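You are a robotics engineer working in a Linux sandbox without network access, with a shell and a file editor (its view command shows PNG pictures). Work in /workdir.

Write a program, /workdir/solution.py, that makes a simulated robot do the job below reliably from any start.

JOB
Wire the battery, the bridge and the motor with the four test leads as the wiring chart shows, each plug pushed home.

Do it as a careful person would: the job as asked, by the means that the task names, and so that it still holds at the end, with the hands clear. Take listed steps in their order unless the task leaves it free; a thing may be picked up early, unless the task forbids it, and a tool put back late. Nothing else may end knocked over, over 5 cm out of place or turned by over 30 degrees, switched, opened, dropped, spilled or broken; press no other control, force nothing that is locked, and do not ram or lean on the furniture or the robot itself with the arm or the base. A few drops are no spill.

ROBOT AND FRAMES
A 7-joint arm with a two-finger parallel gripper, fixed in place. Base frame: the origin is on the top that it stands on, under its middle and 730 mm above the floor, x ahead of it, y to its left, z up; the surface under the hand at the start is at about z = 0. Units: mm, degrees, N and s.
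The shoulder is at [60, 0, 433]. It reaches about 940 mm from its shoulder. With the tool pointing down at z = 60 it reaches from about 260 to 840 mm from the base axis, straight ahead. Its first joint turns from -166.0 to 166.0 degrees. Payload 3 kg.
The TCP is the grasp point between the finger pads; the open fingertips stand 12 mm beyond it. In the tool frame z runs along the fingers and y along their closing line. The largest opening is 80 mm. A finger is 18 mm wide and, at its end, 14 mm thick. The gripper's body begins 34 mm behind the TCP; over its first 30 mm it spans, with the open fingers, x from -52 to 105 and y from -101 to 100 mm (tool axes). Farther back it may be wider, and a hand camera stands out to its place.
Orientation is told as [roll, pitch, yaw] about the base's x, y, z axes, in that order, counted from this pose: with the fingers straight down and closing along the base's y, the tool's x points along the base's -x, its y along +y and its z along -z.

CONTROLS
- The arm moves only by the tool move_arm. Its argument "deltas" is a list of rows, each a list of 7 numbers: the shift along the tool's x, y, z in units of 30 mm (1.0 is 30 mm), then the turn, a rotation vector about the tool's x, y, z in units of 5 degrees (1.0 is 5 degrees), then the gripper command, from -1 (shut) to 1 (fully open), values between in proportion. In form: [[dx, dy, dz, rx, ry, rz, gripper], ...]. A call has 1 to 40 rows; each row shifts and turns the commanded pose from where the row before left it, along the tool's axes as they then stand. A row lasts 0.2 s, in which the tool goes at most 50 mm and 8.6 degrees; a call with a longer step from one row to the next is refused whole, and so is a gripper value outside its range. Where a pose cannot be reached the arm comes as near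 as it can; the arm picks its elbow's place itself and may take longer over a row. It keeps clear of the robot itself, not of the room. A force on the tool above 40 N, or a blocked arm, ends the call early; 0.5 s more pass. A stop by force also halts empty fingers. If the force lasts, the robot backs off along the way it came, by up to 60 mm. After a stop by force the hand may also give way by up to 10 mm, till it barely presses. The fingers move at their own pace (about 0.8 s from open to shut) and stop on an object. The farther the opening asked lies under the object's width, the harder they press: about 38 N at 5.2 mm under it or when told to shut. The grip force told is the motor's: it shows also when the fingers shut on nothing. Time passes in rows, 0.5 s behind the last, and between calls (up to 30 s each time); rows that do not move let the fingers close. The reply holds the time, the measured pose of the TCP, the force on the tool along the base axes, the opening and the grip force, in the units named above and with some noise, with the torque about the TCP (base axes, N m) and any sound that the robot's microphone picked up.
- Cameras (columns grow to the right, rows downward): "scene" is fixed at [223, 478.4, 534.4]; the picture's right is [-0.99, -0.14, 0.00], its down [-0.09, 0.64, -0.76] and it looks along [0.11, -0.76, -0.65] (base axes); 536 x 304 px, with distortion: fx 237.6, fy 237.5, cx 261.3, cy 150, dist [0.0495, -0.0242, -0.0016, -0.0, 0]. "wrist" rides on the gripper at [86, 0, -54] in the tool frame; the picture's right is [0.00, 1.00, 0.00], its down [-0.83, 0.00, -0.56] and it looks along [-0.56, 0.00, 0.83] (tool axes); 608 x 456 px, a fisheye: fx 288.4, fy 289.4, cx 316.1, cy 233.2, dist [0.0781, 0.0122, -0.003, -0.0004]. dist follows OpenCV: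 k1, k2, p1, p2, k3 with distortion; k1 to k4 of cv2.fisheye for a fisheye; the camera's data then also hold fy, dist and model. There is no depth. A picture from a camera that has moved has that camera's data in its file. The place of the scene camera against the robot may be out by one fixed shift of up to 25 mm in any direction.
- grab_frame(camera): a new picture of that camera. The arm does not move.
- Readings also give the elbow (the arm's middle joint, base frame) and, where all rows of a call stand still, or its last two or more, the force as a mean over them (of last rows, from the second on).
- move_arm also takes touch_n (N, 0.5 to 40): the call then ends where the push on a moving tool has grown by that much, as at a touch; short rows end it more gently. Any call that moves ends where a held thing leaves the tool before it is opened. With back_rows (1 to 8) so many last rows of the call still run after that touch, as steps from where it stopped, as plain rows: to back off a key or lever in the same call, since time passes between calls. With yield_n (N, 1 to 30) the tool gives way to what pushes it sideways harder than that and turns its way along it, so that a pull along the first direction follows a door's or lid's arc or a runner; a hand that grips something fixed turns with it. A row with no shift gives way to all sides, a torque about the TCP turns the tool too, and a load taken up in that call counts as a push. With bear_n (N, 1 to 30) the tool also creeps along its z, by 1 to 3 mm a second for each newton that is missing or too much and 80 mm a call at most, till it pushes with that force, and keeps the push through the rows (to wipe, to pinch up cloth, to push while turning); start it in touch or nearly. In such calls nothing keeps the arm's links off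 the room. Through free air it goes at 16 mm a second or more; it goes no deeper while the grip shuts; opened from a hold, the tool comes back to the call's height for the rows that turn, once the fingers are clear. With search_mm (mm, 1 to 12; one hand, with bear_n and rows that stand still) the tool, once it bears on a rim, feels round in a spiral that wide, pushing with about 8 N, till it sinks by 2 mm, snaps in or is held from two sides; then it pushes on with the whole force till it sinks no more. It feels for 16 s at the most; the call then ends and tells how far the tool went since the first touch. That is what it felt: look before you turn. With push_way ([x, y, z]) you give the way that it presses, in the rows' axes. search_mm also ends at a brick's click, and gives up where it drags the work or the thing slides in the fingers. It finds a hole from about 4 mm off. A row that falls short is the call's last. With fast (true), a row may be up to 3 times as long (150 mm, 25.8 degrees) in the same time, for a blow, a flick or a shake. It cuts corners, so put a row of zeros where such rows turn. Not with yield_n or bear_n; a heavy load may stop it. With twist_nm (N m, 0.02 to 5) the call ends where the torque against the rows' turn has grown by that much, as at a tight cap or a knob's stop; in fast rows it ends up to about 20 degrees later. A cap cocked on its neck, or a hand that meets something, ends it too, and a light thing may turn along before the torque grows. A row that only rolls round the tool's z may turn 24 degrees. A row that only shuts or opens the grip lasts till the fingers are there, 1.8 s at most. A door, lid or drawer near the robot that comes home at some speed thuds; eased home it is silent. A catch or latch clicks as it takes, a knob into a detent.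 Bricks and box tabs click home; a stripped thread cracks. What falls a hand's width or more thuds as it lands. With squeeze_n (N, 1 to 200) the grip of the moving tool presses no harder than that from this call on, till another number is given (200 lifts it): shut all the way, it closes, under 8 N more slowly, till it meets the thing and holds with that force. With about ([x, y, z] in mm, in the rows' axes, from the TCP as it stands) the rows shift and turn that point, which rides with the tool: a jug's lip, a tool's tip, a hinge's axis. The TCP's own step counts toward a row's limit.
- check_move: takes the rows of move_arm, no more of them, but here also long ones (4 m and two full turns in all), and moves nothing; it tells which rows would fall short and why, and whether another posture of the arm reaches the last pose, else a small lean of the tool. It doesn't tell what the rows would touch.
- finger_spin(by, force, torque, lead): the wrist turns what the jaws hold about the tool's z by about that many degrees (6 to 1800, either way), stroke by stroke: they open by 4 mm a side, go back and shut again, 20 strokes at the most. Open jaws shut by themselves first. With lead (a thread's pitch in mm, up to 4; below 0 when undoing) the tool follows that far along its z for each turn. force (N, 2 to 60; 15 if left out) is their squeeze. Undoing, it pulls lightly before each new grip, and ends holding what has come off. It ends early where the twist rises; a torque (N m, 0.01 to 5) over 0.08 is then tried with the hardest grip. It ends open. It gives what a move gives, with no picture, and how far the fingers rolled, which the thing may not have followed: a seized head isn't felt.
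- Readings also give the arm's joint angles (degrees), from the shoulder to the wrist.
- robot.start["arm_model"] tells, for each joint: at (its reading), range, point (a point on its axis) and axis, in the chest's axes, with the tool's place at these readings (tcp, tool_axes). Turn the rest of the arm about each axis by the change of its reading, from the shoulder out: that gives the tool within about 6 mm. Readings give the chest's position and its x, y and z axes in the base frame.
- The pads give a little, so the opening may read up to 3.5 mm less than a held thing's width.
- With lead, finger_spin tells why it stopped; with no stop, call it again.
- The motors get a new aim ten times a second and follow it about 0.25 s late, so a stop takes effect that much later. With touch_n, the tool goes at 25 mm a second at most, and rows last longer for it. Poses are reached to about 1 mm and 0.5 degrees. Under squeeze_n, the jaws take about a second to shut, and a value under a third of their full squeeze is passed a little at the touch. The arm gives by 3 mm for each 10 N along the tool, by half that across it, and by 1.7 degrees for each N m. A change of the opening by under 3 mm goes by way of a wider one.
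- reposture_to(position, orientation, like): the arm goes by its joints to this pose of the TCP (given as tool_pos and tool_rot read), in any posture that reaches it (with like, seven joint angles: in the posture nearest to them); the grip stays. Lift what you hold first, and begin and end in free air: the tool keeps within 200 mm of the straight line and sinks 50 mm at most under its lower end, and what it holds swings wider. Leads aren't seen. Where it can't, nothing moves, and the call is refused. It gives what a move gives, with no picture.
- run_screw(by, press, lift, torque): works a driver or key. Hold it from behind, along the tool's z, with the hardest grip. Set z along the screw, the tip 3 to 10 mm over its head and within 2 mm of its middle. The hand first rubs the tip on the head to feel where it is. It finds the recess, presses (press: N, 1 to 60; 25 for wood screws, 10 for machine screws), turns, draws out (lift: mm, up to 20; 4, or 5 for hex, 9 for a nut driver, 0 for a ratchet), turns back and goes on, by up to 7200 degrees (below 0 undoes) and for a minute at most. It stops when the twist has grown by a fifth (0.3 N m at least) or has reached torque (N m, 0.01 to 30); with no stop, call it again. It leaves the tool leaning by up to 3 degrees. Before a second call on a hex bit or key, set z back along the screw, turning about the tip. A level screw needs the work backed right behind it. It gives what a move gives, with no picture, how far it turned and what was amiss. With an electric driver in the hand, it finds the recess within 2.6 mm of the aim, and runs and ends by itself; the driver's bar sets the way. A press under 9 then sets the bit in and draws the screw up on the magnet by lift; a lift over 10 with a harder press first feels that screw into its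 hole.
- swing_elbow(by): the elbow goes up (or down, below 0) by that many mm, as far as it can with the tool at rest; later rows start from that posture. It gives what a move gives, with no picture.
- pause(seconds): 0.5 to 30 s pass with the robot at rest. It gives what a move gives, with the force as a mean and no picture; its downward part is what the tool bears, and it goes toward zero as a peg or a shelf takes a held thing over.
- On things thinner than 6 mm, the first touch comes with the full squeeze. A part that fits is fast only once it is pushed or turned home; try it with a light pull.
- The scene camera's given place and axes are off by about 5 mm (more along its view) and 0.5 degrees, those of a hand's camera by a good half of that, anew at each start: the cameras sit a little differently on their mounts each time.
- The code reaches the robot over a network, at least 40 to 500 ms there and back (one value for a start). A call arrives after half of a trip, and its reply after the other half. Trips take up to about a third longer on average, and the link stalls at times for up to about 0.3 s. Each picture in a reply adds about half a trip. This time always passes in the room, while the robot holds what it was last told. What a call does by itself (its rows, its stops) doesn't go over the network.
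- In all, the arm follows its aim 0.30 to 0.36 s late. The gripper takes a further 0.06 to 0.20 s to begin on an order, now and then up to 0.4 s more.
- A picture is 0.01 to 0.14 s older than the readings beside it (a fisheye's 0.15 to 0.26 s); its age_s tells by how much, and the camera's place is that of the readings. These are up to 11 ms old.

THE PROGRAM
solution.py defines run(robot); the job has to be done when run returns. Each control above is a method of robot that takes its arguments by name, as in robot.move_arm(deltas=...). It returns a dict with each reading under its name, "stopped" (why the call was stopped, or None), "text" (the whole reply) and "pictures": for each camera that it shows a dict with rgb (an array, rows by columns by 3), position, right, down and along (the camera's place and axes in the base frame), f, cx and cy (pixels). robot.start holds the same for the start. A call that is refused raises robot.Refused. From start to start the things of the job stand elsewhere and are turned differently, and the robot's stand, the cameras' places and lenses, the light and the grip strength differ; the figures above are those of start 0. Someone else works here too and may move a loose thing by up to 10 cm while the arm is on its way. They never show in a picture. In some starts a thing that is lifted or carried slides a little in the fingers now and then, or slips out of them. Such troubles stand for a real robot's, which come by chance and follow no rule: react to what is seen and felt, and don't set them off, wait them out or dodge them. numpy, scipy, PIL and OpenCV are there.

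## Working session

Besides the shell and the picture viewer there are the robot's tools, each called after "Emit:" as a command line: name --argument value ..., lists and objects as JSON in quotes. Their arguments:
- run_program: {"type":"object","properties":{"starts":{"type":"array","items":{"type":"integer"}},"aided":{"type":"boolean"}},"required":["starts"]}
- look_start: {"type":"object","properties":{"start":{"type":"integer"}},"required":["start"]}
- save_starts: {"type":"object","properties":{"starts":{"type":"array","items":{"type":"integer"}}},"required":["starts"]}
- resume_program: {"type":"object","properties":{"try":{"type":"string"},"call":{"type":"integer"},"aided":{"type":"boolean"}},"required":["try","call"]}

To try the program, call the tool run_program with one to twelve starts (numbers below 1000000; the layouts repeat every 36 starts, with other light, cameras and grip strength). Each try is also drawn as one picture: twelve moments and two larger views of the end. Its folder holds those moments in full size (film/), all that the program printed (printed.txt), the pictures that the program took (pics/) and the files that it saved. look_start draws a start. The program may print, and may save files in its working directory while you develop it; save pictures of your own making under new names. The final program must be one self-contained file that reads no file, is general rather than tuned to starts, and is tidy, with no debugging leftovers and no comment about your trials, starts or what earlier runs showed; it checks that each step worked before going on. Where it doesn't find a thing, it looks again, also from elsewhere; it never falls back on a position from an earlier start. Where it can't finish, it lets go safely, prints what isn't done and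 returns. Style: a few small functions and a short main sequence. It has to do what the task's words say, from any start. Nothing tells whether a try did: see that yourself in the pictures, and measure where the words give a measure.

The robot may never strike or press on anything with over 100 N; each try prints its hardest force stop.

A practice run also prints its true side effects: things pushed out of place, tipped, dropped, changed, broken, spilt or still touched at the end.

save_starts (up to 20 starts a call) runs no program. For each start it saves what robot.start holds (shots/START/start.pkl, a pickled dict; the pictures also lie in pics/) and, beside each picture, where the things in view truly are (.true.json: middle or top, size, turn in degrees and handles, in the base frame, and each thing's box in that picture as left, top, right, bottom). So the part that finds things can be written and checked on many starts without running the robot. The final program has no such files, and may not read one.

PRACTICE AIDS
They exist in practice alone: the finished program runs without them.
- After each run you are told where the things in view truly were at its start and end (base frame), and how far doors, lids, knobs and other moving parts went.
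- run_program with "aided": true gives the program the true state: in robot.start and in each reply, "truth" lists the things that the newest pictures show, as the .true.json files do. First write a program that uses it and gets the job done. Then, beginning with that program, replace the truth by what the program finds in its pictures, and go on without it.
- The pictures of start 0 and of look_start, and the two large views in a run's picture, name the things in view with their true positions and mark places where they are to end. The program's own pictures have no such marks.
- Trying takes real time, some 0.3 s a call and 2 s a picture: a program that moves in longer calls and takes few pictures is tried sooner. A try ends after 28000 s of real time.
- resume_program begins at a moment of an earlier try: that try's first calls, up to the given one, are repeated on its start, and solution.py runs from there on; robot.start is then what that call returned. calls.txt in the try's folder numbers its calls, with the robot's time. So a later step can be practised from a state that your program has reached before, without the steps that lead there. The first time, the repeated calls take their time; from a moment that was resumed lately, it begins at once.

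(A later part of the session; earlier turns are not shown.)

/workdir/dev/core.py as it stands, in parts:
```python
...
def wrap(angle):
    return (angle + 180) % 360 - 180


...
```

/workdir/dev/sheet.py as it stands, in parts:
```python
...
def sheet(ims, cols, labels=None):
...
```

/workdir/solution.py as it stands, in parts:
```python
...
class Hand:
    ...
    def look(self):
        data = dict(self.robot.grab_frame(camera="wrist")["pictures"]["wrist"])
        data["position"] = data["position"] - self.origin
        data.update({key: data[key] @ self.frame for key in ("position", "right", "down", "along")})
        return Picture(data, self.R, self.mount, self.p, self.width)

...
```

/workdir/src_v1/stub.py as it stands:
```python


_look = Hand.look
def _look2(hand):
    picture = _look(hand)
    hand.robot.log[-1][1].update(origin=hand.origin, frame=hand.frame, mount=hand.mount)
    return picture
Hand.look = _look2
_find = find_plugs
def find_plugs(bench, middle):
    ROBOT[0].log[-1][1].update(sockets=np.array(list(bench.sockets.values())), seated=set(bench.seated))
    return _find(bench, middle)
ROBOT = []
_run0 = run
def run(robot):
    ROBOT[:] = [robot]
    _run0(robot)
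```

Emit:
run_program --starts '[120,121,122,123,124,125,126,127,128,129,130,131]' --aided false

```text
start 120: the program ran to its end; ended at 755 s after 342 calls; force stops 0; side effects: none; picture: runs/024_start120/film.png
truly, at the start (base frame, mm): red test lead middle [329.0, -52.0, 2.0]; red test plug middle [396.0, -155.0, 6.0], turned -137.0 degrees; red test plug middle [426.0, -127.0, 6.0], turned -137.0 degrees; black test lead middle [328.0, 87.0, 2.0]; black test plug middle [389.0, -19.0, 6.0], turned -140.0 degrees; black test plug middle [421.0, 8.0, 6.0], turned -140.0 degrees; blue test lead middle [554.0, -381.0, 2.0]; blue test plug middle [509.0, -268.0, 6.0], turned 12.0 degrees; blue test plug middle [550.0, -259.0, 6.0], turned 12.0 degrees; yellow test lead middle [584.0, -152.0, 2.0]; yellow test plug middle [470.0, -113.0, 6.0], turned 66.0 degrees; yellow test plug middle [487.0, -74.0, 6.0], turned 66.0 degrees; wiring chart middle [697.0, 99.0, 133.0], turned -41.0 degrees
truly, at the end (base frame, mm): red test lead middle [447.0, 71.0, 53.0]; red test plug middle [393.0, 149.0, 53.0], turned -26.0 degrees; red test plug middle [511.0, 30.0, 53.0], turned -175.0 degrees; black test lead middle [489.0, 83.0, 58.0]; black test plug middle [541.0, 1.0, 53.0], turned 174.0 degrees; black test plug middle [422.0, 120.0, 53.0], turned -34.0 degrees; blue test lead middle [646.0, -98.0, 66.0]; blue test plug middle [740.0, -199.0, 53.0], turned -135.0 degrees; blue test plug middle [571.0, -29.0, 53.0], turned 175.0 degrees; yellow test lead middle [672.0, -126.0, 74.0]; yellow test plug middle [600.0, -59.0, 53.0], turned -175.0 degrees; yellow test plug middle [770.0, -229.0, 53.0], turned 55.0 degrees; wiring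 chart middle [697.0, 99.0, 133.0], turned -41.0 degrees

start 121: the program ran to its end; ended at 713 s after 335 calls; force stops 0; side effects: none; picture: runs/024_start121/film.png
truly, at the start (base frame, mm): red test lead middle [276.0, -136.0, 2.0]; red test plug middle [376.0, -207.0, 6.0], turned -116.0 degrees; red test plug middle [394.0, -169.0, 6.0], turned -116.0 degrees; black test lead middle [331.0, 8.0, 2.0]; black test plug middle [433.0, -61.0, 6.0], turned -114.0 degrees; black test plug middle [450.0, -23.0, 6.0], turned -114.0 degrees; blue test lead middle [505.0, -348.0, 2.0]; blue test plug middle [439.0, -245.0, 6.0], turned 23.0 degrees; blue test plug middle [478.0, -229.0, 6.0], turned 23.0 degrees; yellow test lead middle [539.0, -276.0, 2.0]; yellow test plug middle [485.0, -165.0, 6.0], turned 16.0 degrees; yellow test plug middle [526.0, -154.0, 6.0], turned 16.0 degrees
truly, at the end (base frame, mm): red test lead middle [482.0, 37.0, 54.0]; red test plug middle [547.0, -5.0, 53.0], turned 176.0 degrees; black test lead middle [524.0, 49.0, 57.0]; black test plug middle [576.0, -35.0, 53.0], turned 176.0 degrees; black test plug middle [457.0, 84.0, 53.0], turned -35.0 degrees; blue test lead middle [682.0, -132.0, 65.0]; blue test plug middle [776.0, -234.0, 53.0], turned -135.0 degrees; blue test plug middle [606.0, -64.0, 53.0], turned 175.0 degrees; yellow test lead middle [709.0, -161.0, 73.0]; yellow test plug middle [806.0, -264.0, 53.0], turned -135.0 degrees; yellow test plug middle [636.0, -94.0, 53.0], turned -175.0 degrees; wiring chart middle [738.0, 72.0, 133.0], turned -45.0 degrees

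start 122: the program ran to its end; ended at 665 s after 307 calls; force stops 0; side effects: none; picture: runs/024_start122/film.png
truly, at the start (base frame, mm): red test lead middle [248.0, 17.0, 3.0]; red test plug middle [357.0, 74.0, 6.0], turned -53.0 degrees; red test plug middle [331.0, 107.0, 6.0], turned -51.0 degrees; black test lead middle [343.0, 108.0, 2.0]; black test plug middle [464.0, 88.0, 6.0], turned -89.0 degrees; black test plug middle [464.0, 130.0, 6.0], turned -89.0 degrees; blue test lead middle [674.0, 66.0, 2.0]; blue test plug middle [559.0, 24.0, 6.0], turned 100.0 degrees; blue test plug middle [552.0, 66.0, 6.0], turned 100.0 degrees; yellow test lead middle [744.0, 157.0, 2.0]; yellow test plug middle [625.0, 129.0, 6.0], turned 93.0 degrees; yellow test plug middle [622.0, 171.0, 6.0], turned 93.0 degrees; wiring chart middle [463.0, 461.0, 133.0], turned 2.0 degrees
truly, at the end (base frame, mm): red test lead middle [322.0, 286.0, 58.0]; red test plug middle [390.0, 283.0, 53.0], turned -131.0 degrees; red test plug middle [222.0, 283.0, 53.0], turned -40.0 degrees; black test lead middle [339.0, 281.0, 54.0]; black test plug middle [264.0, 283.0, 53.0], turned 109.0 degrees; black test plug middle [432.0, 283.0, 53.0], turned -139.0 degrees; blue test lead middle [575.0, 289.0, 66.0]; blue test plug middle [714.0, 283.0, 53.0], turned -89.0 degrees; blue test plug middle [474.0, 283.0, 53.0], turned -140.0 degrees; yellow test lead middle [616.0, 297.0, 67.0]; yellow test plug middle [516.0, 283.0, 53.0], turned -130.0 degrees; yellow test plug middle [756.0, 283.0, 53.0], turned 10.0 degrees; wiring chart middle [463.0, 461.0, 133.0], turned 2.0 degrees

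start 123: the program ran to its end; ended at 837 s after 366 calls; force stops 0; side effects: none; picture: runs/024_start123/film.png
truly, at the start (base frame, mm): red test lead middle [10.0, -335.0, 2.0]; red test plug middle [45.0, -452.0, 6.0], turned -153.0 degrees; red test plug middle [83.0, -433.0, 6.0], turned -153.0 degrees; black test lead middle [188.0, -256.0, 2.0]; black test plug middle [168.0, -375.0, 6.0], turned 176.0 degrees; black test plug middle [210.0, -378.0, 6.0], turned 176.0 degrees; blue test lead middle [76.0, -664.0, 3.0]; blue test plug middle [11.0, -561.0, 6.0], turned 23.0 degrees; blue test plug middle [50.0, -543.0, 6.0], turned 23.0 degrees; yellow test lead middle [141.0, -684.0, 3.0]; yellow test plug middle [182.0, -568.0, 6.0], turned -25.0 degrees; yellow test plug middle [218.0, -590.0, 6.0], turned -26.0 degrees
truly, at the end (base frame, mm): red test lead middle [284.0, -324.0, 58.0]; red test plug middle [283.0, -390.0, 53.0], turned 129.0 degrees; red test plug middle [283.0, -222.0, 53.0], turned -160.0 degrees; black test lead middle [287.0, -338.0, 58.0]; black test plug middle [283.0, -432.0, 53.0], turned 130.0 degrees; black test plug middle [283.0, -264.0, 53.0], turned -80.0 degrees; blue test lead middle [271.0, -577.0, 66.0]; blue test plug middle [283.0, -714.0, 53.0], turned -89.0 degrees; blue test plug middle [283.0, -474.0, 53.0], turned 130.0 degrees; yellow test lead middle [269.0, -600.0, 72.0]; yellow test plug middle [283.0, -756.0, 53.0], turned -180.0 degrees; yellow test plug middle [283.0, -516.0, 53.0], turned -49.0 degrees; wiring chart middle [460.0, -444.0, 133.0], turned -94.0 degrees

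start 124: the program ran to its end; ended at 911 s after 480 calls; force stops 0; side effects: none; picture: runs/024_start124/film.png
truly, at the start (base frame, mm): red test lead middle [367.0, 160.0, 2.0]; red test plug middle [484.0, 195.0, 6.0], turned -63.0 degrees; red test plug middle [466.0, 232.0, 6.0], turned -63.0 degrees; black test lead middle [187.0, 283.0, 2.0]; black test plug middle [307.0, 259.0, 6.0], turned -91.0 degrees; black test plug middle [308.0, 301.0, 6.0], turned -91.0 degrees; blue test lead middle [678.0, 127.0, 2.0]; blue test plug middle [556.0, 129.0, 6.0], turned 79.0 degrees; blue test plug middle [564.0, 171.0, 6.0], turned 79.0 degrees; yellow test lead middle [699.0, 283.0, 2.0]; yellow test plug middle [584.0, 242.0, 6.0], turned 100.0 degrees; yellow test plug middle [577.0, 284.0, 6.0], turned 100.0 degrees; wiring chart middle [495.0, 560.0, 133.0], turned 3.0 degrees
truly, at the end (base frame, mm): red test lead middle [316.0, 364.0, 53.0]; red test plug middle [222.0, 383.0, 53.0], turned 10.0 degrees; red test plug middle [390.0, 383.0, 53.0], turned -139.0 degrees; black test lead middle [336.0, 405.0, 57.0]; black test plug middle [432.0, 383.0, 53.0], turned -140.0 degrees; black test plug middle [264.0, 383.0, 53.0], turned 10.0 degrees; blue test lead middle [580.0, 382.0, 67.0]; blue test plug middle [714.0, 383.0, 53.0], turned -89.0 degrees; blue test plug middle [474.0, 383.0, 53.0], turned -140.0 degrees; yellow test lead middle [613.0, 390.0, 68.0]; yellow test plug middle [516.0, 383.0, 53.0], turned -129.0 degrees; yellow test plug middle [756.0, 383.0, 53.0], turned 10.0 degrees; wiring chart middle [495.0, 560.0, 133.0], turned 3.0 degrees

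start 125: the program ran to its end; ended at 772 s after 397 calls; force stops 0; side effects: none; picture: runs/024_start125/film.png
truly, at the start (base frame, mm): red test lead middle [102.0, 421.0, 2.0]; red test plug middle [178.0, 517.0, 6.0], turned -28.0 degrees; red test plug middle [141.0, 537.0, 6.0], turned -29.0 degrees; black test lead middle [57.0, 345.0, 3.0]; black test plug middle [127.0, 447.0, 6.0], turned -26.0 degrees; black test plug middle [88.0, 462.0, 6.0], turned -29.0 degrees; blue test lead middle [377.0, 599.0, 2.0]; blue test plug middle [308.0, 498.0, 6.0], turned 136.0 degrees; blue test plug middle [278.0, 528.0, 6.0], turned 136.0 degrees; yellow test lead middle [313.0, 666.0, 2.0]; yellow test plug middle [223.0, 582.0, 6.0], turned 123.0 degrees; yellow test plug middle [200.0, 617.0, 6.0], turned 123.0 degrees; wiring chart middle [-79.0, 714.0, 133.0], turned 39.0 degrees
truly, at the end (base frame, mm): red test lead middle [-53.0, 469.0, 48.0]; red test plug middle [5.0, 547.0, 53.0], turned -85.0 degrees; black test lead middle [-51.0, 521.0, 56.0]; black test plug middle [34.0, 576.0, 53.0], turned -103.0 degrees; black test plug middle [-84.0, 458.0, 53.0], turned 56.0 degrees; blue test lead middle [131.0, 682.0, 66.0]; blue test plug middle [234.0, 776.0, 53.0], turned -44.0 degrees; blue test plug middle [64.0, 606.0, 53.0], turned -94.0 degrees; yellow test lead middle [159.0, 713.0, 74.0]; yellow test plug middle [94.0, 636.0, 53.0], turned -84.0 degrees; yellow test plug middle [264.0, 806.0, 53.0], turned 46.0 degrees; wiring chart middle [-79.0, 714.0, 133.0], turned 39.0 degrees

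start 126: the program ran to its end; ended at 668 s after 317 calls; force stops 0; side effects: none; picture: runs/024_start126/film.png
truly, at the start (base frame, mm): red test lead middle [259.0, -81.0, 2.0]; red test plug middle [380.0, -57.0, 6.0], turned -68.0 degrees; red test plug middle [364.0, -18.0, 6.0], turned -68.0 degrees; black test lead middle [261.0, 2.0, 2.0]; black test plug middle [378.0, 40.0, 6.0], turned -62.0 degrees; black test plug middle [358.0, 77.0, 6.0], turned -62.0 degrees; blue test lead middle [682.0, -43.0, 2.0]; blue test plug middle [560.0, -36.0, 6.0], turned 77.0 degrees; blue test plug middle [570.0, 5.0, 6.0], turned 77.0 degrees; yellow test lead middle [642.0, 97.0, 2.0]; yellow test plug middle [521.0, 75.0, 6.0], turned 91.0 degrees; yellow test plug middle [521.0, 117.0, 6.0], turned 91.0 degrees; wiring chart middle [493.0, 348.0, 133.0], turned 2.0 degrees
truly, at the end (base frame, mm): red test lead middle [321.0, 188.0, 60.0]; red test plug middle [390.0, 183.0, 53.0], turned -131.0 degrees; red test plug middle [222.0, 183.0, 53.0], turned -40.0 degrees; black test lead middle [360.0, 187.0, 70.0]; black test plug middle [432.0, 183.0, 53.0], turned -141.0 degrees; black test plug middle [264.0, 183.0, 53.0], turned -50.0 degrees; blue test lead middle [574.0, 188.0, 67.0]; blue test plug middle [714.0, 183.0, 53.0], turned -90.0 degrees; blue test plug middle [474.0, 183.0, 53.0], turned -140.0 degrees; yellow test lead middle [616.0, 197.0, 66.0]; yellow test plug middle [516.0, 183.0, 53.0], turned -130.0 degrees; yellow test plug middle [756.0, 183.0, 53.0], turned 11.0 degrees; wiring chart middle [493.0, 348.0, 133.0], turned 2.0 degrees

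start 127: the program ran to its end; ended at 957 s after 456 calls; force stops 0; side effects: none; picture: runs/024_start127/film.png
truly, at the start (base frame, mm): red test lead middle [193.0, -359.0, 2.0]; red test plug middle [159.0, -477.0, 6.0], turned 174.0 degrees; red test plug middle [200.0, -481.0, 6.0], turned 174.0 degrees; black test lead middle [282.0, -278.0, 2.0]; black test plug middle [252.0, -397.0, 6.0], turned 176.0 degrees; black test plug middle [293.0, -400.0, 6.0], turned 176.0 degrees; blue test lead middle [190.0, -672.0, 3.0]; blue test plug middle [131.0, -565.0, 6.0], turned 19.0 degrees; blue test plug middle [172.0, -552.0, 6.0], turned 20.0 degrees; yellow test lead middle [221.0, -604.0, 3.0]; yellow test plug middle [262.0, -489.0, 6.0], turned -29.0 degrees; yellow test plug middle [299.0, -509.0, 6.0], turned -29.0 degrees; wiring chart middle [556.0, -484.0, 133.0], turned -86.0 degrees
truly, at the end (base frame, mm): red test lead middle [363.0, -306.0, 50.0]; red test plug middle [383.0, -222.0, 53.0], turned 1.0 degrees; red test plug middle [383.0, -390.0, 53.0], turned 130.0 degrees; black test lead middle [383.0, -337.0, 55.0]; black test plug middle [383.0, -264.0, 53.0], turned 9.0 degrees; black test plug middle [383.0, -432.0, 53.0], turned 130.0 degrees; blue test lead middle [388.0, -575.0, 66.0]; blue test plug middle [383.0, -714.0, 53.0], turned -179.0 degrees; blue test plug middle [383.0, -474.0, 53.0], turned 130.0 degrees; yellow test lead middle [397.0, -615.0, 69.0]; yellow test plug middle [383.0, -516.0, 53.0], turned 141.0 degrees; yellow test plug middle [383.0, -755.0, 57.0], turned -90.0 degrees; wiring chart middle [556.0, -484.0, 133.0], turned -86.0 degrees
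Not done: no yellow plug was seen to be home in COMMON.

start 128: the program ran to its end; ended at 684 s after 311 calls; force stops 0; side effects: none; picture: runs/024_start128/film.png
truly, at the start (base frame, mm): red test lead middle [295.0, -65.0, 2.0]; red test plug middle [352.0, -173.0, 6.0], turned -142.0 degrees; red test plug middle [385.0, -148.0, 6.0], turned -142.0 degrees; black test lead middle [420.0, -65.0, 2.0]; black test plug middle [457.0, -180.0, 6.0], turned -156.0 degrees; black test plug middle [495.0, -163.0, 6.0], turned -156.0 degrees; blue test lead middle [587.0, -430.0, 2.0]; blue test plug middle [487.0, -360.0, 6.0], turned 45.0 degrees; blue test plug middle [517.0, -330.0, 6.0], turned 45.0 degrees; yellow test lead middle [670.0, -352.0, 2.0]; yellow test plug middle [561.0, -296.0, 6.0], turned 53.0 degrees; yellow test plug middle [586.0, -262.0, 6.0], turned 53.0 degrees; wiring chart middle [706.0, 16.0, 133.0], turned -43.0 degrees
truly, at the end (base frame, mm): red test lead middle [444.0, 0.0, 52.0]; red test plug middle [392.0, 78.0, 53.0], turned -15.0 degrees; red test plug middle [511.0, -40.0, 53.0], turned 175.0 degrees; black test lead middle [474.0, -2.0, 54.0]; black test plug middle [422.0, 49.0, 53.0], turned 57.0 degrees; black test plug middle [541.0, -70.0, 53.0], turned 175.0 degrees; blue test lead middle [644.0, -176.0, 67.0]; blue test plug middle [740.0, -269.0, 53.0], turned -135.0 degrees; blue test plug middle [571.0, -100.0, 53.0], turned 174.0 degrees; yellow test lead middle [674.0, -192.0, 70.0]; yellow test plug middle [600.0, -129.0, 53.0], turned -175.0 degrees; yellow test plug middle [770.0, -299.0, 53.0], turned -35.0 degrees; wiring chart middle [706.0, 16.0, 133.0], turned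 -43.0 degrees

start 129: the program ran to its end; ended at 691 s after 320 calls; force stops 0; side effects: none; picture: runs/024_start129/film.png
truly, at the start (base frame, mm): red test lead middle [338.0, -197.0, 2.0]; red test plug middle [428.0, -280.0, 6.0], turned -125.0 degrees; red test plug middle [452.0, -245.0, 6.0], turned -126.0 degrees; black test lead middle [254.0, -123.0, 3.0]; black test plug middle [346.0, -205.0, 6.0], turned -122.0 degrees; black test plug middle [368.0, -168.0, 6.0], turned -120.0 degrees; blue test lead middle [422.0, -373.0, 2.0]; blue test plug middle [325.0, -299.0, 6.0], turned 43.0 degrees; blue test plug middle [356.0, -271.0, 6.0], turned 43.0 degrees; yellow test lead middle [601.0, -458.0, 2.0]; yellow test plug middle [513.0, -372.0, 6.0], turned 36.0 degrees; yellow test plug middle [547.0, -348.0, 6.0], turned 36.0 degrees; wiring chart middle [601.0, -26.0, 133.0], turned -46.0 degrees
truly, at the end (base frame, mm): red test lead middle [365.0, -65.0, 48.0]; red test plug middle [322.0, 8.0, 53.0], turned 85.0 degrees; red test plug middle [441.0, -111.0, 53.0], turned 175.0 degrees; black test lead middle [396.0, -102.0, 53.0]; black test plug middle [351.0, -22.0, 53.0], turned -25.0 degrees; black test plug middle [470.0, -141.0, 53.0], turned 174.0 degrees; blue test lead middle [576.0, -236.0, 66.0]; blue test plug middle [670.0, -340.0, 53.0], turned -135.0 degrees; blue test plug middle [500.0, -170.0, 53.0], turned 175.0 degrees; yellow test lead middle [606.0, -265.0, 73.0]; yellow test plug middle [530.0, -200.0, 53.0], turned -176.0 degrees; yellow test plug middle [699.0, -370.0, 53.0], turned -34.0 degrees

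start 130: the program ran to its end; ended at 867 s after 348 calls; force stops 0; side effects: none; picture: runs/024_start130/film.png
truly, at the start (base frame, mm): red test lead middle [151.0, 347.0, 2.0]; red test plug middle [239.0, 434.0, 6.0], turned -35.0 degrees; red test plug middle [204.0, 458.0, 6.0], turned -35.0 degrees; black test lead middle [13.0, 427.0, 2.0]; black test plug middle [120.0, 463.0, 6.0], turned -77.0 degrees; black test plug middle [111.0, 504.0, 6.0], turned -77.0 degrees; blue test lead middle [385.0, 582.0, 2.0]; blue test plug middle [287.0, 509.0, 6.0], turned 117.0 degrees; blue test plug middle [268.0, 547.0, 6.0], turned 117.0 degrees; yellow test lead middle [303.0, 645.0, 2.0]; yellow test plug middle [195.0, 588.0, 6.0], turned 108.0 degrees; yellow test plug middle [182.0, 628.0, 6.0], turned 108.0 degrees
truly, at the end (base frame, mm): red test lead middle [-43.0, 470.0, 50.0]; red test plug middle [-114.0, 428.0, 53.0], turned 146.0 degrees; red test plug middle [5.0, 547.0, 53.0], turned -85.0 degrees; black test lead middle [-53.0, 506.0, 67.0]; black test plug middle [-84.0, 458.0, 53.0], turned -126.0 degrees; black test plug middle [35.0, 576.0, 53.0], turned -95.0 degrees; blue test lead middle [140.0, 681.0, 67.0]; blue test plug middle [234.0, 776.0, 53.0], turned -45.0 degrees; blue test plug middle [64.0, 606.0, 53.0], turned -95.0 degrees; yellow test lead middle [157.0, 710.0, 68.0]; yellow test plug middle [94.0, 636.0, 53.0], turned -85.0 degrees; yellow test plug middle [264.0, 806.0, 53.0], turned 46.0 degrees; wiring chart middle [-30.0, 783.0, 133.0], turned 45.0 degrees

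start 131: the program ran to its end; ended at 804 s after 335 calls; force stops 0; side effects: none; picture: runs/024_start131/film.png
truly, at the start (base frame, mm): red test lead middle [366.0, 182.0, 2.0]; red test plug middle [460.0, 201.0, 6.0], turned -104.0 degrees; red test plug middle [470.0, 242.0, 6.0], turned -104.0 degrees; black test lead middle [262.0, 223.0, 2.0]; black test plug middle [384.0, 210.0, 6.0], turned -86.0 degrees; black test plug middle [381.0, 252.0, 6.0], turned -86.0 degrees; blue test lead middle [617.0, 71.0, 2.0]; blue test plug middle [505.0, 120.0, 6.0], turned 56.0 degrees; blue test plug middle [529.0, 155.0, 6.0], turned 56.0 degrees; yellow test lead middle [755.0, 207.0, 2.0]; yellow test plug middle [632.0, 211.0, 6.0], turned 79.0 degrees; yellow test plug middle [641.0, 252.0, 6.0], turned 79.0 degrees; wiring chart middle [494.0, 520.0, 133.0], turned -2.0 degrees
truly, at the end (base frame, mm): red test lead middle [279.0, 385.0, 71.0]; red test plug middle [222.0, 333.0, 53.0], turned -150.0 degrees; red test plug middle [390.0, 333.0, 53.0], turned -140.0 degrees; black test lead middle [338.0, 356.0, 57.0]; black test plug middle [432.0, 333.0, 53.0], turned -140.0 degrees; black test plug middle [264.0, 333.0, 53.0], turned 10.0 degrees; blue test lead middle [575.0, 338.0, 66.0]; blue test plug middle [714.0, 333.0, 53.0], turned -90.0 degrees; blue test plug middle [474.0, 333.0, 53.0], turned -140.0 degrees; yellow test lead middle [615.0, 347.0, 68.0]; yellow test plug middle [516.0, 333.0, 53.0], turned -130.0 degrees; yellow test plug middle [756.0, 333.0, 53.0], turned 11.0 degrees; wiring chart middle [494.0, 520.0, 133.0], turned -2.0 degrees
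```

```bash
cd /workdir/runs/024_start127; ls . pics | head -30; ls pics | wc -l; tail -n 170 calls.txt | cut -c1-220
```

```text
.:
calls.txt
film
film.png
pics
printed.txt
solution.py

pics:
000_scene.json
000_scene.png
000_wrist.json
000_wrist.png
003_wrist.json
003_wrist.png
006_wrist.json
006_wrist.png
009_wrist.json
009_wrist.png
012_wrist.json
012_wrist.png
015_wrist.json
015_wrist.png
018_wrist.json
018_wrist.png
020_wrist.json
020_wrist.png
025_wrist.json
025_wrist.png
057_wrist.json
166
287 647.7 s move_arm
288 648.0 s grab_frame
289 650.2 s move_arm
290 650.5 s grab_frame
291 652.9 s move_arm
292 653.1 s grab_frame
293 655.8 s move_arm
294 656.0 s grab_frame
295 658.6 s move_arm
296 660.3 s reposture_to
297 662.6 s move_arm
298 664.6 s move_arm
299 670.9 s move_arm
300 673.8 s move_arm
301 675.3 s move_arm
302 677.0 s move_arm
303 678.5 s reposture_to
304 680.8 s move_arm
305 681.1 s grab_frame
306 682.9 s move_arm
307 683.2 s grab_frame
308 685.4 s move_arm
309 685.6 s grab_frame
310 688.0 s move_arm
311 688.3 s grab_frame
312 690.9 s move_arm
313 691.2 s grab_frame
314 693.8 s move_arm
315 695.6 s reposture_to
316 697.9 s move_arm
317 699.4 s move_arm
318 705.3 s move_arm
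319 708.0 s move_arm
320 709.5 s move_arm
321 711.3 s move_arm
322 712.7 s reposture_to
323 715.0 s move_arm
324 715.3 s grab_frame
325 717.1 s move_arm
326 717.3 s grab_frame
327 719.6 s move_arm
328 719.9 s grab_frame
329 722.3 s move_arm
330 722.6 s grab_frame
331 725.2 s move_arm
332 725.4 s grab_frame
333 728.2 s move_arm
334 730.0 s reposture_to
335 732.3 s move_arm
336 733.8 s move_arm
337 739.7 s move_arm
338 742.4 s move_arm
339 743.9 s move_arm
340 745.6 s move_arm
341 747.1 s reposture_to
342 749.4 s move_arm
343 749.7 s grab_frame
344 751.5 s move_arm
345 751.7 s grab_frame
346 754.1 s move_arm
347 754.3 s grab_frame
348 757.0 s move_arm
349 757.2 s grab_frame
350 759.8 s move_arm
351 760.0 s grab_frame
352 762.8 s move_arm
353 764.5 s reposture_to
354 766.9 s move_arm
355 768.4 s move_arm
356 774.3 s move_arm
357 777.0 s move_arm
358 778.5 s move_arm
359 780.3 s move_arm
360 781.6 s reposture_to
361 783.9 s move_arm
362 784.2 s grab_frame
363 786.0 s move_arm
364 786.3 s grab_frame
365 788.5 s move_arm
366 788.8 s grab_frame
367 791.2 s move_arm
368 791.5 s grab_frame
369 794.2 s move_arm
370 794.5 s grab_frame
371 797.1 s move_arm
372 799.0 s reposture_to
373 801.4 s move_arm
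374 802.9 s move_arm
375 808.8 s move_arm
376 811.5 s move_arm
377 813.0 s move_arm
378 814.7 s move_arm
379 816.1 s reposture_to
380 818.4 s move_arm
381 818.6 s grab_frame
382 820.4 s move_arm
383 820.7 s grab_frame
384 823.0 s move_arm
385 823.3 s grab_frame
386 825.7 s move_arm
387 826.0 s grab_frame
388 828.7 s move_arm
389 829.0 s grab_frame
390 831.8 s move_arm
391 833.5 s reposture_to
392 835.8 s move_arm
393 837.4 s move_arm
394 843.5 s move_arm
395 846.2 s move_arm
396 847.7 s move_arm
397 849.4 s move_arm
398 850.8 s reposture_to
399 853.1 s move_arm
400 853.3 s grab_frame
401 855.3 s move_arm
402 855.5 s grab_frame
403 857.7 s move_arm
404 858.0 s grab_frame
405 860.5 s move_arm
406 860.8 s grab_frame
407 863.5 s move_arm
408 863.7 s grab_frame
409 866.3 s move_arm
410 868.3 s reposture_to
411 870.6 s move_arm
412 872.1 s move_arm
413 877.8 s move_arm
414 880.5 s move_arm
415 882.0 s move_arm
416 883.8 s move_arm
417 885.1 s reposture_to
418 887.4 s move_arm
419 887.7 s grab_frame
420 889.5 s move_arm
421 889.7 s grab_frame
422 892.1 s move_arm
423 892.4 s grab_frame
424 894.8 s move_arm
425 895.0 s grab_frame
426 897.8 s move_arm
427 898.0 s grab_frame
428 900.7 s move_arm
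429 902.7 s reposture_to
430 905.0 s move_arm
431 906.5 s move_arm
432 912.6 s move_arm
433 915.3 s move_arm
434 916.8 s move_arm
435 918.5 s move_arm
436 919.9 s reposture_to
437 922.2 s move_arm
438 922.4 s grab_frame
439 924.4 s move_arm
440 924.7 s grab_frame
441 927.0 s move_arm
442 927.3 s grab_frame
443 929.8 s move_arm
444 930.0 s grab_frame
445 932.7 s move_arm
446 933.0 s grab_frame
447 935.7 s move_arm
448 937.5 s reposture_to
449 939.9 s move_arm
450 941.4 s move_arm
451 947.5 s move_arm
452 950.2 s move_arm
453 951.7 s move_arm
454 953.4 s move_arm
455 955.4 s move_arm
456 957.3 s move_arm
```

View /workdir/runs/024_start127/film.png

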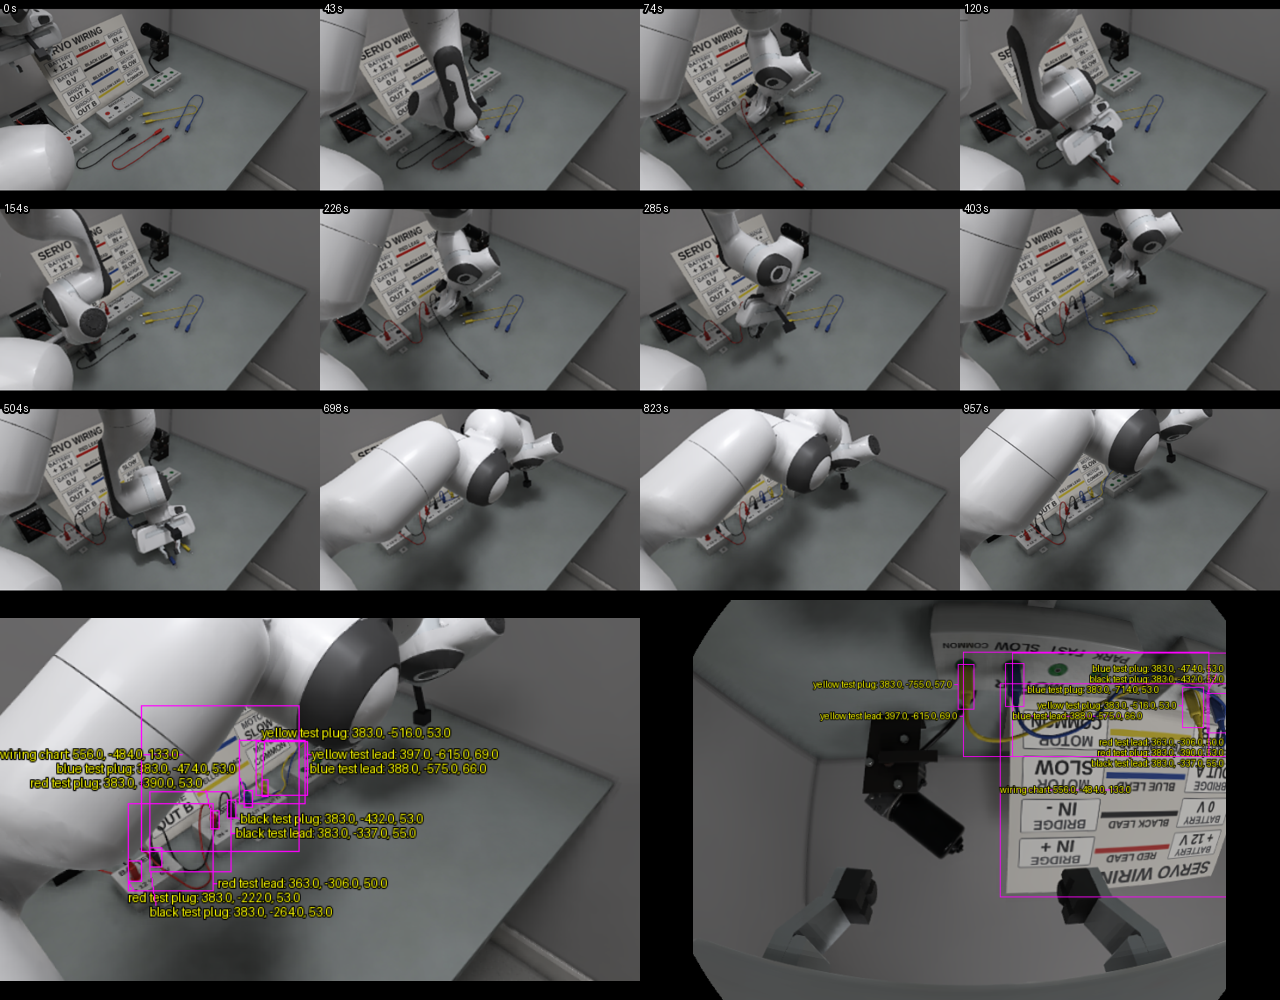

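```bash
cd /workdir/runs/024_start127; sed -n '/^25[0-9] /,/^287 /p' calls.txt | tr '\n' ';'; echo; ls pics | grep png | tr '\n' ' '; cd /workdir/dev; echo; cat build.sh; cat res.py | head -60; cat rd.py | head -50
```

```text
250 580.1 s move_arm;251 581.5 s move_arm;252 583.2 s move_arm;253 586.7 s move_arm;254 588.0 s move_arm;255 590.3 s move_arm;256 591.5 s move_arm;257 594.6 s move_arm;258 596.0 s move_arm;259 597.1 s move_arm;260 598.3 s move_arm;261 601.2 s move_arm;262 602.5 s move_arm;263 603.8 s move_arm;264 605.3 s move_arm;265 606.6 s move_arm;266 607.9 s move_arm;267 609.5 s move_arm;268 610.8 s move_arm;269 613.7 s move_arm;270 615.4 s move_arm;271 616.7 s move_arm;272 618.2 s move_arm;273 619.7 s move_arm;274 621.2 s move_arm;275 622.4 s move_arm;276 625.5 s move_arm;277 629.0 s move_arm;278 631.3 s move_arm;279 632.5 s move_arm;280 634.1 s move_arm;281 636.4 s move_arm;282 638.3 s move_arm;283 641.2 s move_arm;284 643.2 s reposture_to;285 645.5 s move_arm;286 645.8 s grab_frame;287 647.7 s move_arm;
000_scene.png 000_wrist.png 003_wrist.png 006_wrist.png 009_wrist.png 012_wrist.png 015_wrist.png 018_wrist.png 020_wrist.png 025_wrist.png 057_wrist.png 062_wrist.png 065_wrist.png 069_wrist.png 095_wrist.png 100_wrist.png 102_wrist.png 107_wrist.png 136_wrist.png 140_wrist.png 142_wrist.png 146_wrist.png 171_wrist.png 175_wrist.png 177_wrist.png 181_wrist.png 206_wrist.png 210_wrist.png 212_wrist.png 215_wrist.png 245_wrist.png 248_wrist.png 250_wrist.png 253_wrist.png 275_wrist.png 279_wrist.png 281_wrist.png 285_wrist.png 330_wrist.png 332_wrist.png 334_wrist.png 336_wrist.png 338_wrist.png 350_wrist.png 352_wrist.png 354_wrist.png 356_wrist.png 358_wrist.png 370_wrist.png 372_wrist.png 374_wrist.png 376_wrist.png 378_wrist.png 390_wrist.png 392_wrist.png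 394_wrist.png 396_wrist.png 398_wrist.png 410_wrist.png 412_wrist.png 414_wrist.png 416_wrist.png 418_wrist.png 429_wrist.png 431_wrist.png 434_wrist.png 436_wrist.png 438_wrist.png 449_wrist.png 451_wrist.png 453_wrist.png 455_wrist.png 457_wrist.png 469_wrist.png 471_wrist.png 473_wrist.png 475_wrist.png 477_wrist.png 489_wrist.png 491_wrist.png 493_wrist.png 495_wrist.png 497_wrist.png 
cd /workdir/src; cat [0-9]_*.py stub.py ../dev/wrap.py > ../solution.py; python -m py_compile ../solution.py
# append a hook to solution.py that restores the bench of an earlier try: res.py RUN CALL
from rd import *
log=load(sys.argv[1]); k=[k for n,k,r in log[:int(sys.argv[2])+8] if 'sockets' in k][-1]
open('/workdir/solution.py','a').write(f'''
def find_bench(hand):
    hand.mount=np.array({k['mount'].tolist()}); hand.reframe(np.array({k['origin'].tolist()}),{heading_of(k['frame'][:,0])})
    bench=Bench(np.array({k['sockets'].tolist()}),-hand.origin@hand.frame)
    for n in {[n for n in WIRING if n in k['seated']]}: bench.seated[n]=plan_seat(hand,bench,n,HELD); bench.heights[n]=0
    return bench
_wu=wire_up
def wire_up(hand,bench):
    class S(set):
        def clear(s): pass
    bench.checked=S(bench.seated); hand.grip(30); _wu(hand,bench)
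''')
import pickle, sys, numpy as np, cv2
sys.path.insert(0,'/workdir/dev')
from sheet import sheet
import glob
def lib():
    import types
    m=types.ModuleType('lib'); m.say=lambda *a:None
    exec(''.join(open(f).read() for f in sorted(glob.glob('/workdir/src/[0-9]_*.py'))),m.__dict__)
    return m
L=lib(); globals().update({k:v for k,v in L.__dict__.items() if not k.startswith('__')})
def load(run): return pickle.load(open(f'/workdir/runs/{run}/log.pkl','rb'))
def shots(run):
    out=[]; log=load(run); info=[k for n,k,r in log if 'sockets' in k]
    for i,(n,k,r) in enumerate(log):
        if 'tool_pos' in r: last=r
        if n=='grab_frame' and 'wrist' in r['pictures'] and 'frame' in k:
            o,F=k['origin'],k['frame']; d=dict(r['pictures']['wrist']); d['position']=d['position']-o
            d.update({key:d[key]@F for key in ('position','right','down','along')})
            p=Picture(d,F.T@turn('xyz',last['tool_rot'])@DOWN,k['mount'],(last['tool_pos']-o)@F,last['width']); p.i=i; p.k=k; p.run=run
            p.true=[Plug(t['name'].split()[0],(np.array(t['centre'])-o)@F-2*way(t['yaw']+90)@F,way(t['yaw']+90)@F,t['tilt']) for t in r.get('truth') or [] if 'plug' in t['name']]
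            p.truth=r.get('truth'); out.append(p)
    return out
def bgr(p,g=0.75): return (255*(p.rgb[...,::-1]/255)**g).astype(np.uint8)
def contact(run,ids=None,cols=4,s=0.65,name='/workdir/dev/a.png'):
    P=[p for p in shots(run) if ids is None or p.i in ids]
    cv2.imwrite(name,sheet([cv2.resize(bgr(p),None,fx=s,fy=s,interpolation=cv2.INTER_AREA) for p in P],cols,[p.i for p in P]))
```

```bash
cd /workdir/dev; cat sheet.py; cat wrap.py; cat ../src/stub.py; python - <<'EOF'
import cv2, numpy as np
from sheet import sheet
ims=[];names=[]
for run,ids in (('024_start127',(285,330,334,350)),):
    for i in ids:
        im=cv2.imread(f'/workdir/runs/{run}/pics/{i:03d}_wrist.png'); ims.append((255*(im/255)**0.7).astype(np.uint8)); names.append(i)
cv2.imwrite('a.png',sheet(ims,2,names))
EOF
sed -n '/^2[2-4][0-9] /p' ../runs/024_start127/calls.txt | tr '\n' ';'
```

```text
import cv2, numpy as np, sys
def sheet(ims, cols, labels=None):
    h=max(i.shape[0] for i in ims); w=max(i.shape[1] for i in ims)
    rows=(len(ims)+cols-1)//cols
    out=np.zeros((rows*h,cols*w,3),np.uint8)
    for k,i in enumerate(ims):
        if i.ndim==2: i=cv2.cvtColor(i,cv2.COLOR_GRAY2BGR)
        out[k//cols*h:k//cols*h+i.shape[0],k%cols*w:k%cols*w+i.shape[1]]=i
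        if labels is not None: cv2.putText(out,str(labels[k]),(k%cols*w+4,k//cols*h+18),0,0.6,(0,255,0),2)
    return out


import pickle as _pk, time as _tm
class _Rec:
    def __init__(s, r): s.r=r; s.start=r.start; s.Refused=r.Refused; s.log=[('start',{},r.start)]; s.f=open('trace.txt','w'); s.t=_tm.time()
    def say(s,*a): print(*a,file=s.f,flush=True)
    def __getattr__(s,n):
        def call(**k):
            try: r=getattr(s.r,n)(**k)
            except s.Refused as e:
                s.say(n,'REFUSED',e); raise
            s.log.append((n,k,r))
            o={a:b for a,b in k.items() if a not in('deltas','position','orientation','like')}
            if 'tool_pos' in r: s.say(f"{len(s.log)-1} {r['clock']} {n[:4]}{len(k.get('deltas',[])) or ''} {o or ''} {r['tool_pos']} {r['tool_rot']} F{r['wrist_force']} w{r['width']}/{r['gripper_force']:.0f} q{np.round(r['joint angles']).astype(int).tolist()} {(r['stopped'] or '')[:70]}".replace(', ',','), {a:b for a,b in r.items() if a not in s.start and 'joints allow' not in a and 'stops so' not in a} or '')
            else: s.say(len(s.log)-1,n,o or '',r['text'][:150])
            return r
        return call
_run=run
def run(robot):
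    global say
    r=_Rec(robot); say=r.say
    try: _run(r)
    finally:
        r.say('real',_tm.time()-r.t)
        _pk.dump(r.log,open('log.pkl','wb'))


_look = Hand.look
def _look2(hand):
    picture = _look(hand)
    hand.robot.log[-1][1].update(origin=hand.origin, frame=hand.frame, mount=hand.mount)
    return picture
Hand.look = _look2
_find = find_plugs
def find_plugs(bench, middle):
    ROBOT[0].log[-1][1].update(sockets=np.array(list(bench.sockets.values())), seated=set(bench.seated))
    return _find(bench, middle)
ROBOT = []
_run0 = run
def run(robot):
    ROBOT[:] = [robot]
    _run0(robot)
220 515.1 s reposture_to;221 516.6 s move_arm;222 517.9 s move_arm;223 519.6 s move_arm;224 522.9 s move_arm;225 528.4 s move_arm;226 530.3 s move_arm;227 531.4 s move_arm;228 534.5 s move_arm;229 537.5 s move_arm;230 539.8 s move_arm;231 542.7 s move_arm;232 544.2 s reposture_to;233 546.6 s move_arm;234 546.8 s grab_frame;235 549.5 s move_arm;236 551.7 s reposture_to;237 553.7 s reposture_to;238 554.0 s grab_frame;239 556.8 s reposture_to;240 557.0 s grab_frame;241 563.4 s reposture_to;242 564.7 s move_arm;243 565.0 s grab_frame;244 567.2 s move_arm;245 570.2 s move_arm;246 571.9 s move_arm;247 574.1 s move_arm;248 576.4 s reposture_to;249 578.6 s reposture_to;
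```

View /workdir/dev/a.png

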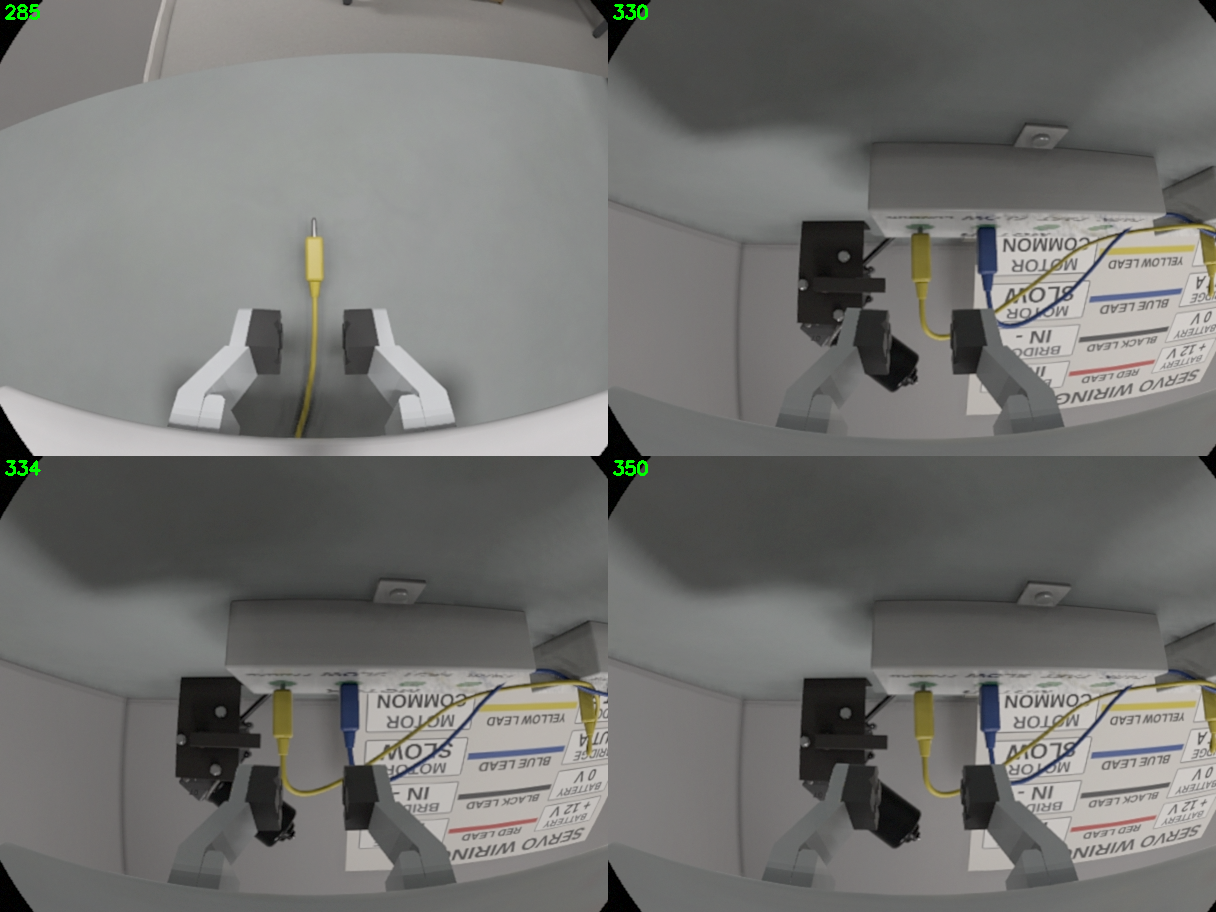

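```bash
cd /workdir; cp solution.py dev/final_v2.py; rm -rf src_v2; cp -r src src_v2; cat > dev/build2.sh <<'EOF'
# logging build with the same calls as the clean one
cd /workdir/src; cat [0-9]_*.py | grep -v "hand.look.*# dbg" > ../solution.py; cat stub.py ../dev/wrap.py >> ../solution.py; python -m py_compile ../solution.py
EOF
sh dev/build2.sh; grep -n "# dbg" solution.py
```

```text
856:    first = hand.p[2] - p[2]  # dbg
1008:        if hand.reply["clock"] > 1250: return  # dbg
1011:        if socket not in bench.seated or socket in bench.heights: say('==', socket)  # dbg
1015:            import sys; say('TROUBLE', sys.exc_info()[1])  # dbg
```

Emit:
run_program --starts '[127]' --aided true

```text
start 127: the program ran to its end; ended at 935 s after 450 calls; force stops 0; side effects: none; picture: runs/025_start127/film.png
truly, at the start (base frame, mm): red test lead middle [193.0, -359.0, 2.0]; red test plug middle [159.0, -477.0, 6.0], turned 174.0 degrees; red test plug middle [200.0, -481.0, 6.0], turned 174.0 degrees; black test lead middle [282.0, -278.0, 2.0]; black test plug middle [252.0, -397.0, 6.0], turned 176.0 degrees; black test plug middle [293.0, -400.0, 6.0], turned 176.0 degrees; blue test lead middle [190.0, -672.0, 3.0]; blue test plug middle [131.0, -565.0, 6.0], turned 19.0 degrees; blue test plug middle [172.0, -552.0, 6.0], turned 20.0 degrees; yellow test lead middle [221.0, -604.0, 3.0]; yellow test plug middle [262.0, -489.0, 6.0], turned -29.0 degrees; yellow test plug middle [299.0, -509.0, 6.0], turned -29.0 degrees; wiring chart middle [556.0, -484.0, 133.0], turned -86.0 degrees
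truly, at the end (base frame, mm): red test lead middle [365.0, -313.0, 53.0]; red test plug middle [383.0, -222.0, 53.0], turned 0.0 degrees; red test plug middle [383.0, -390.0, 53.0], turned 130.0 degrees; black test lead middle [385.0, -337.0, 55.0]; black test plug middle [383.0, -264.0, 53.0], turned 10.0 degrees; black test plug middle [383.0, -432.0, 53.0], turned 131.0 degrees; blue test lead middle [380.0, -579.0, 67.0]; blue test plug middle [383.0, -714.0, 53.0], turned -179.0 degrees; blue test plug middle [383.0, -474.0, 53.0], turned 130.0 degrees; yellow test lead middle [391.0, -612.0, 71.0]; yellow test plug middle [383.0, -516.0, 53.0], turned 141.0 degrees; yellow test plug middle [383.0, -755.0, 59.0], turned -103.0 degrees; wiring chart middle [556.0, -484.0, 133.0], turned -86.0 degrees
Not done: no yellow plug was seen to be home in COMMON.
```

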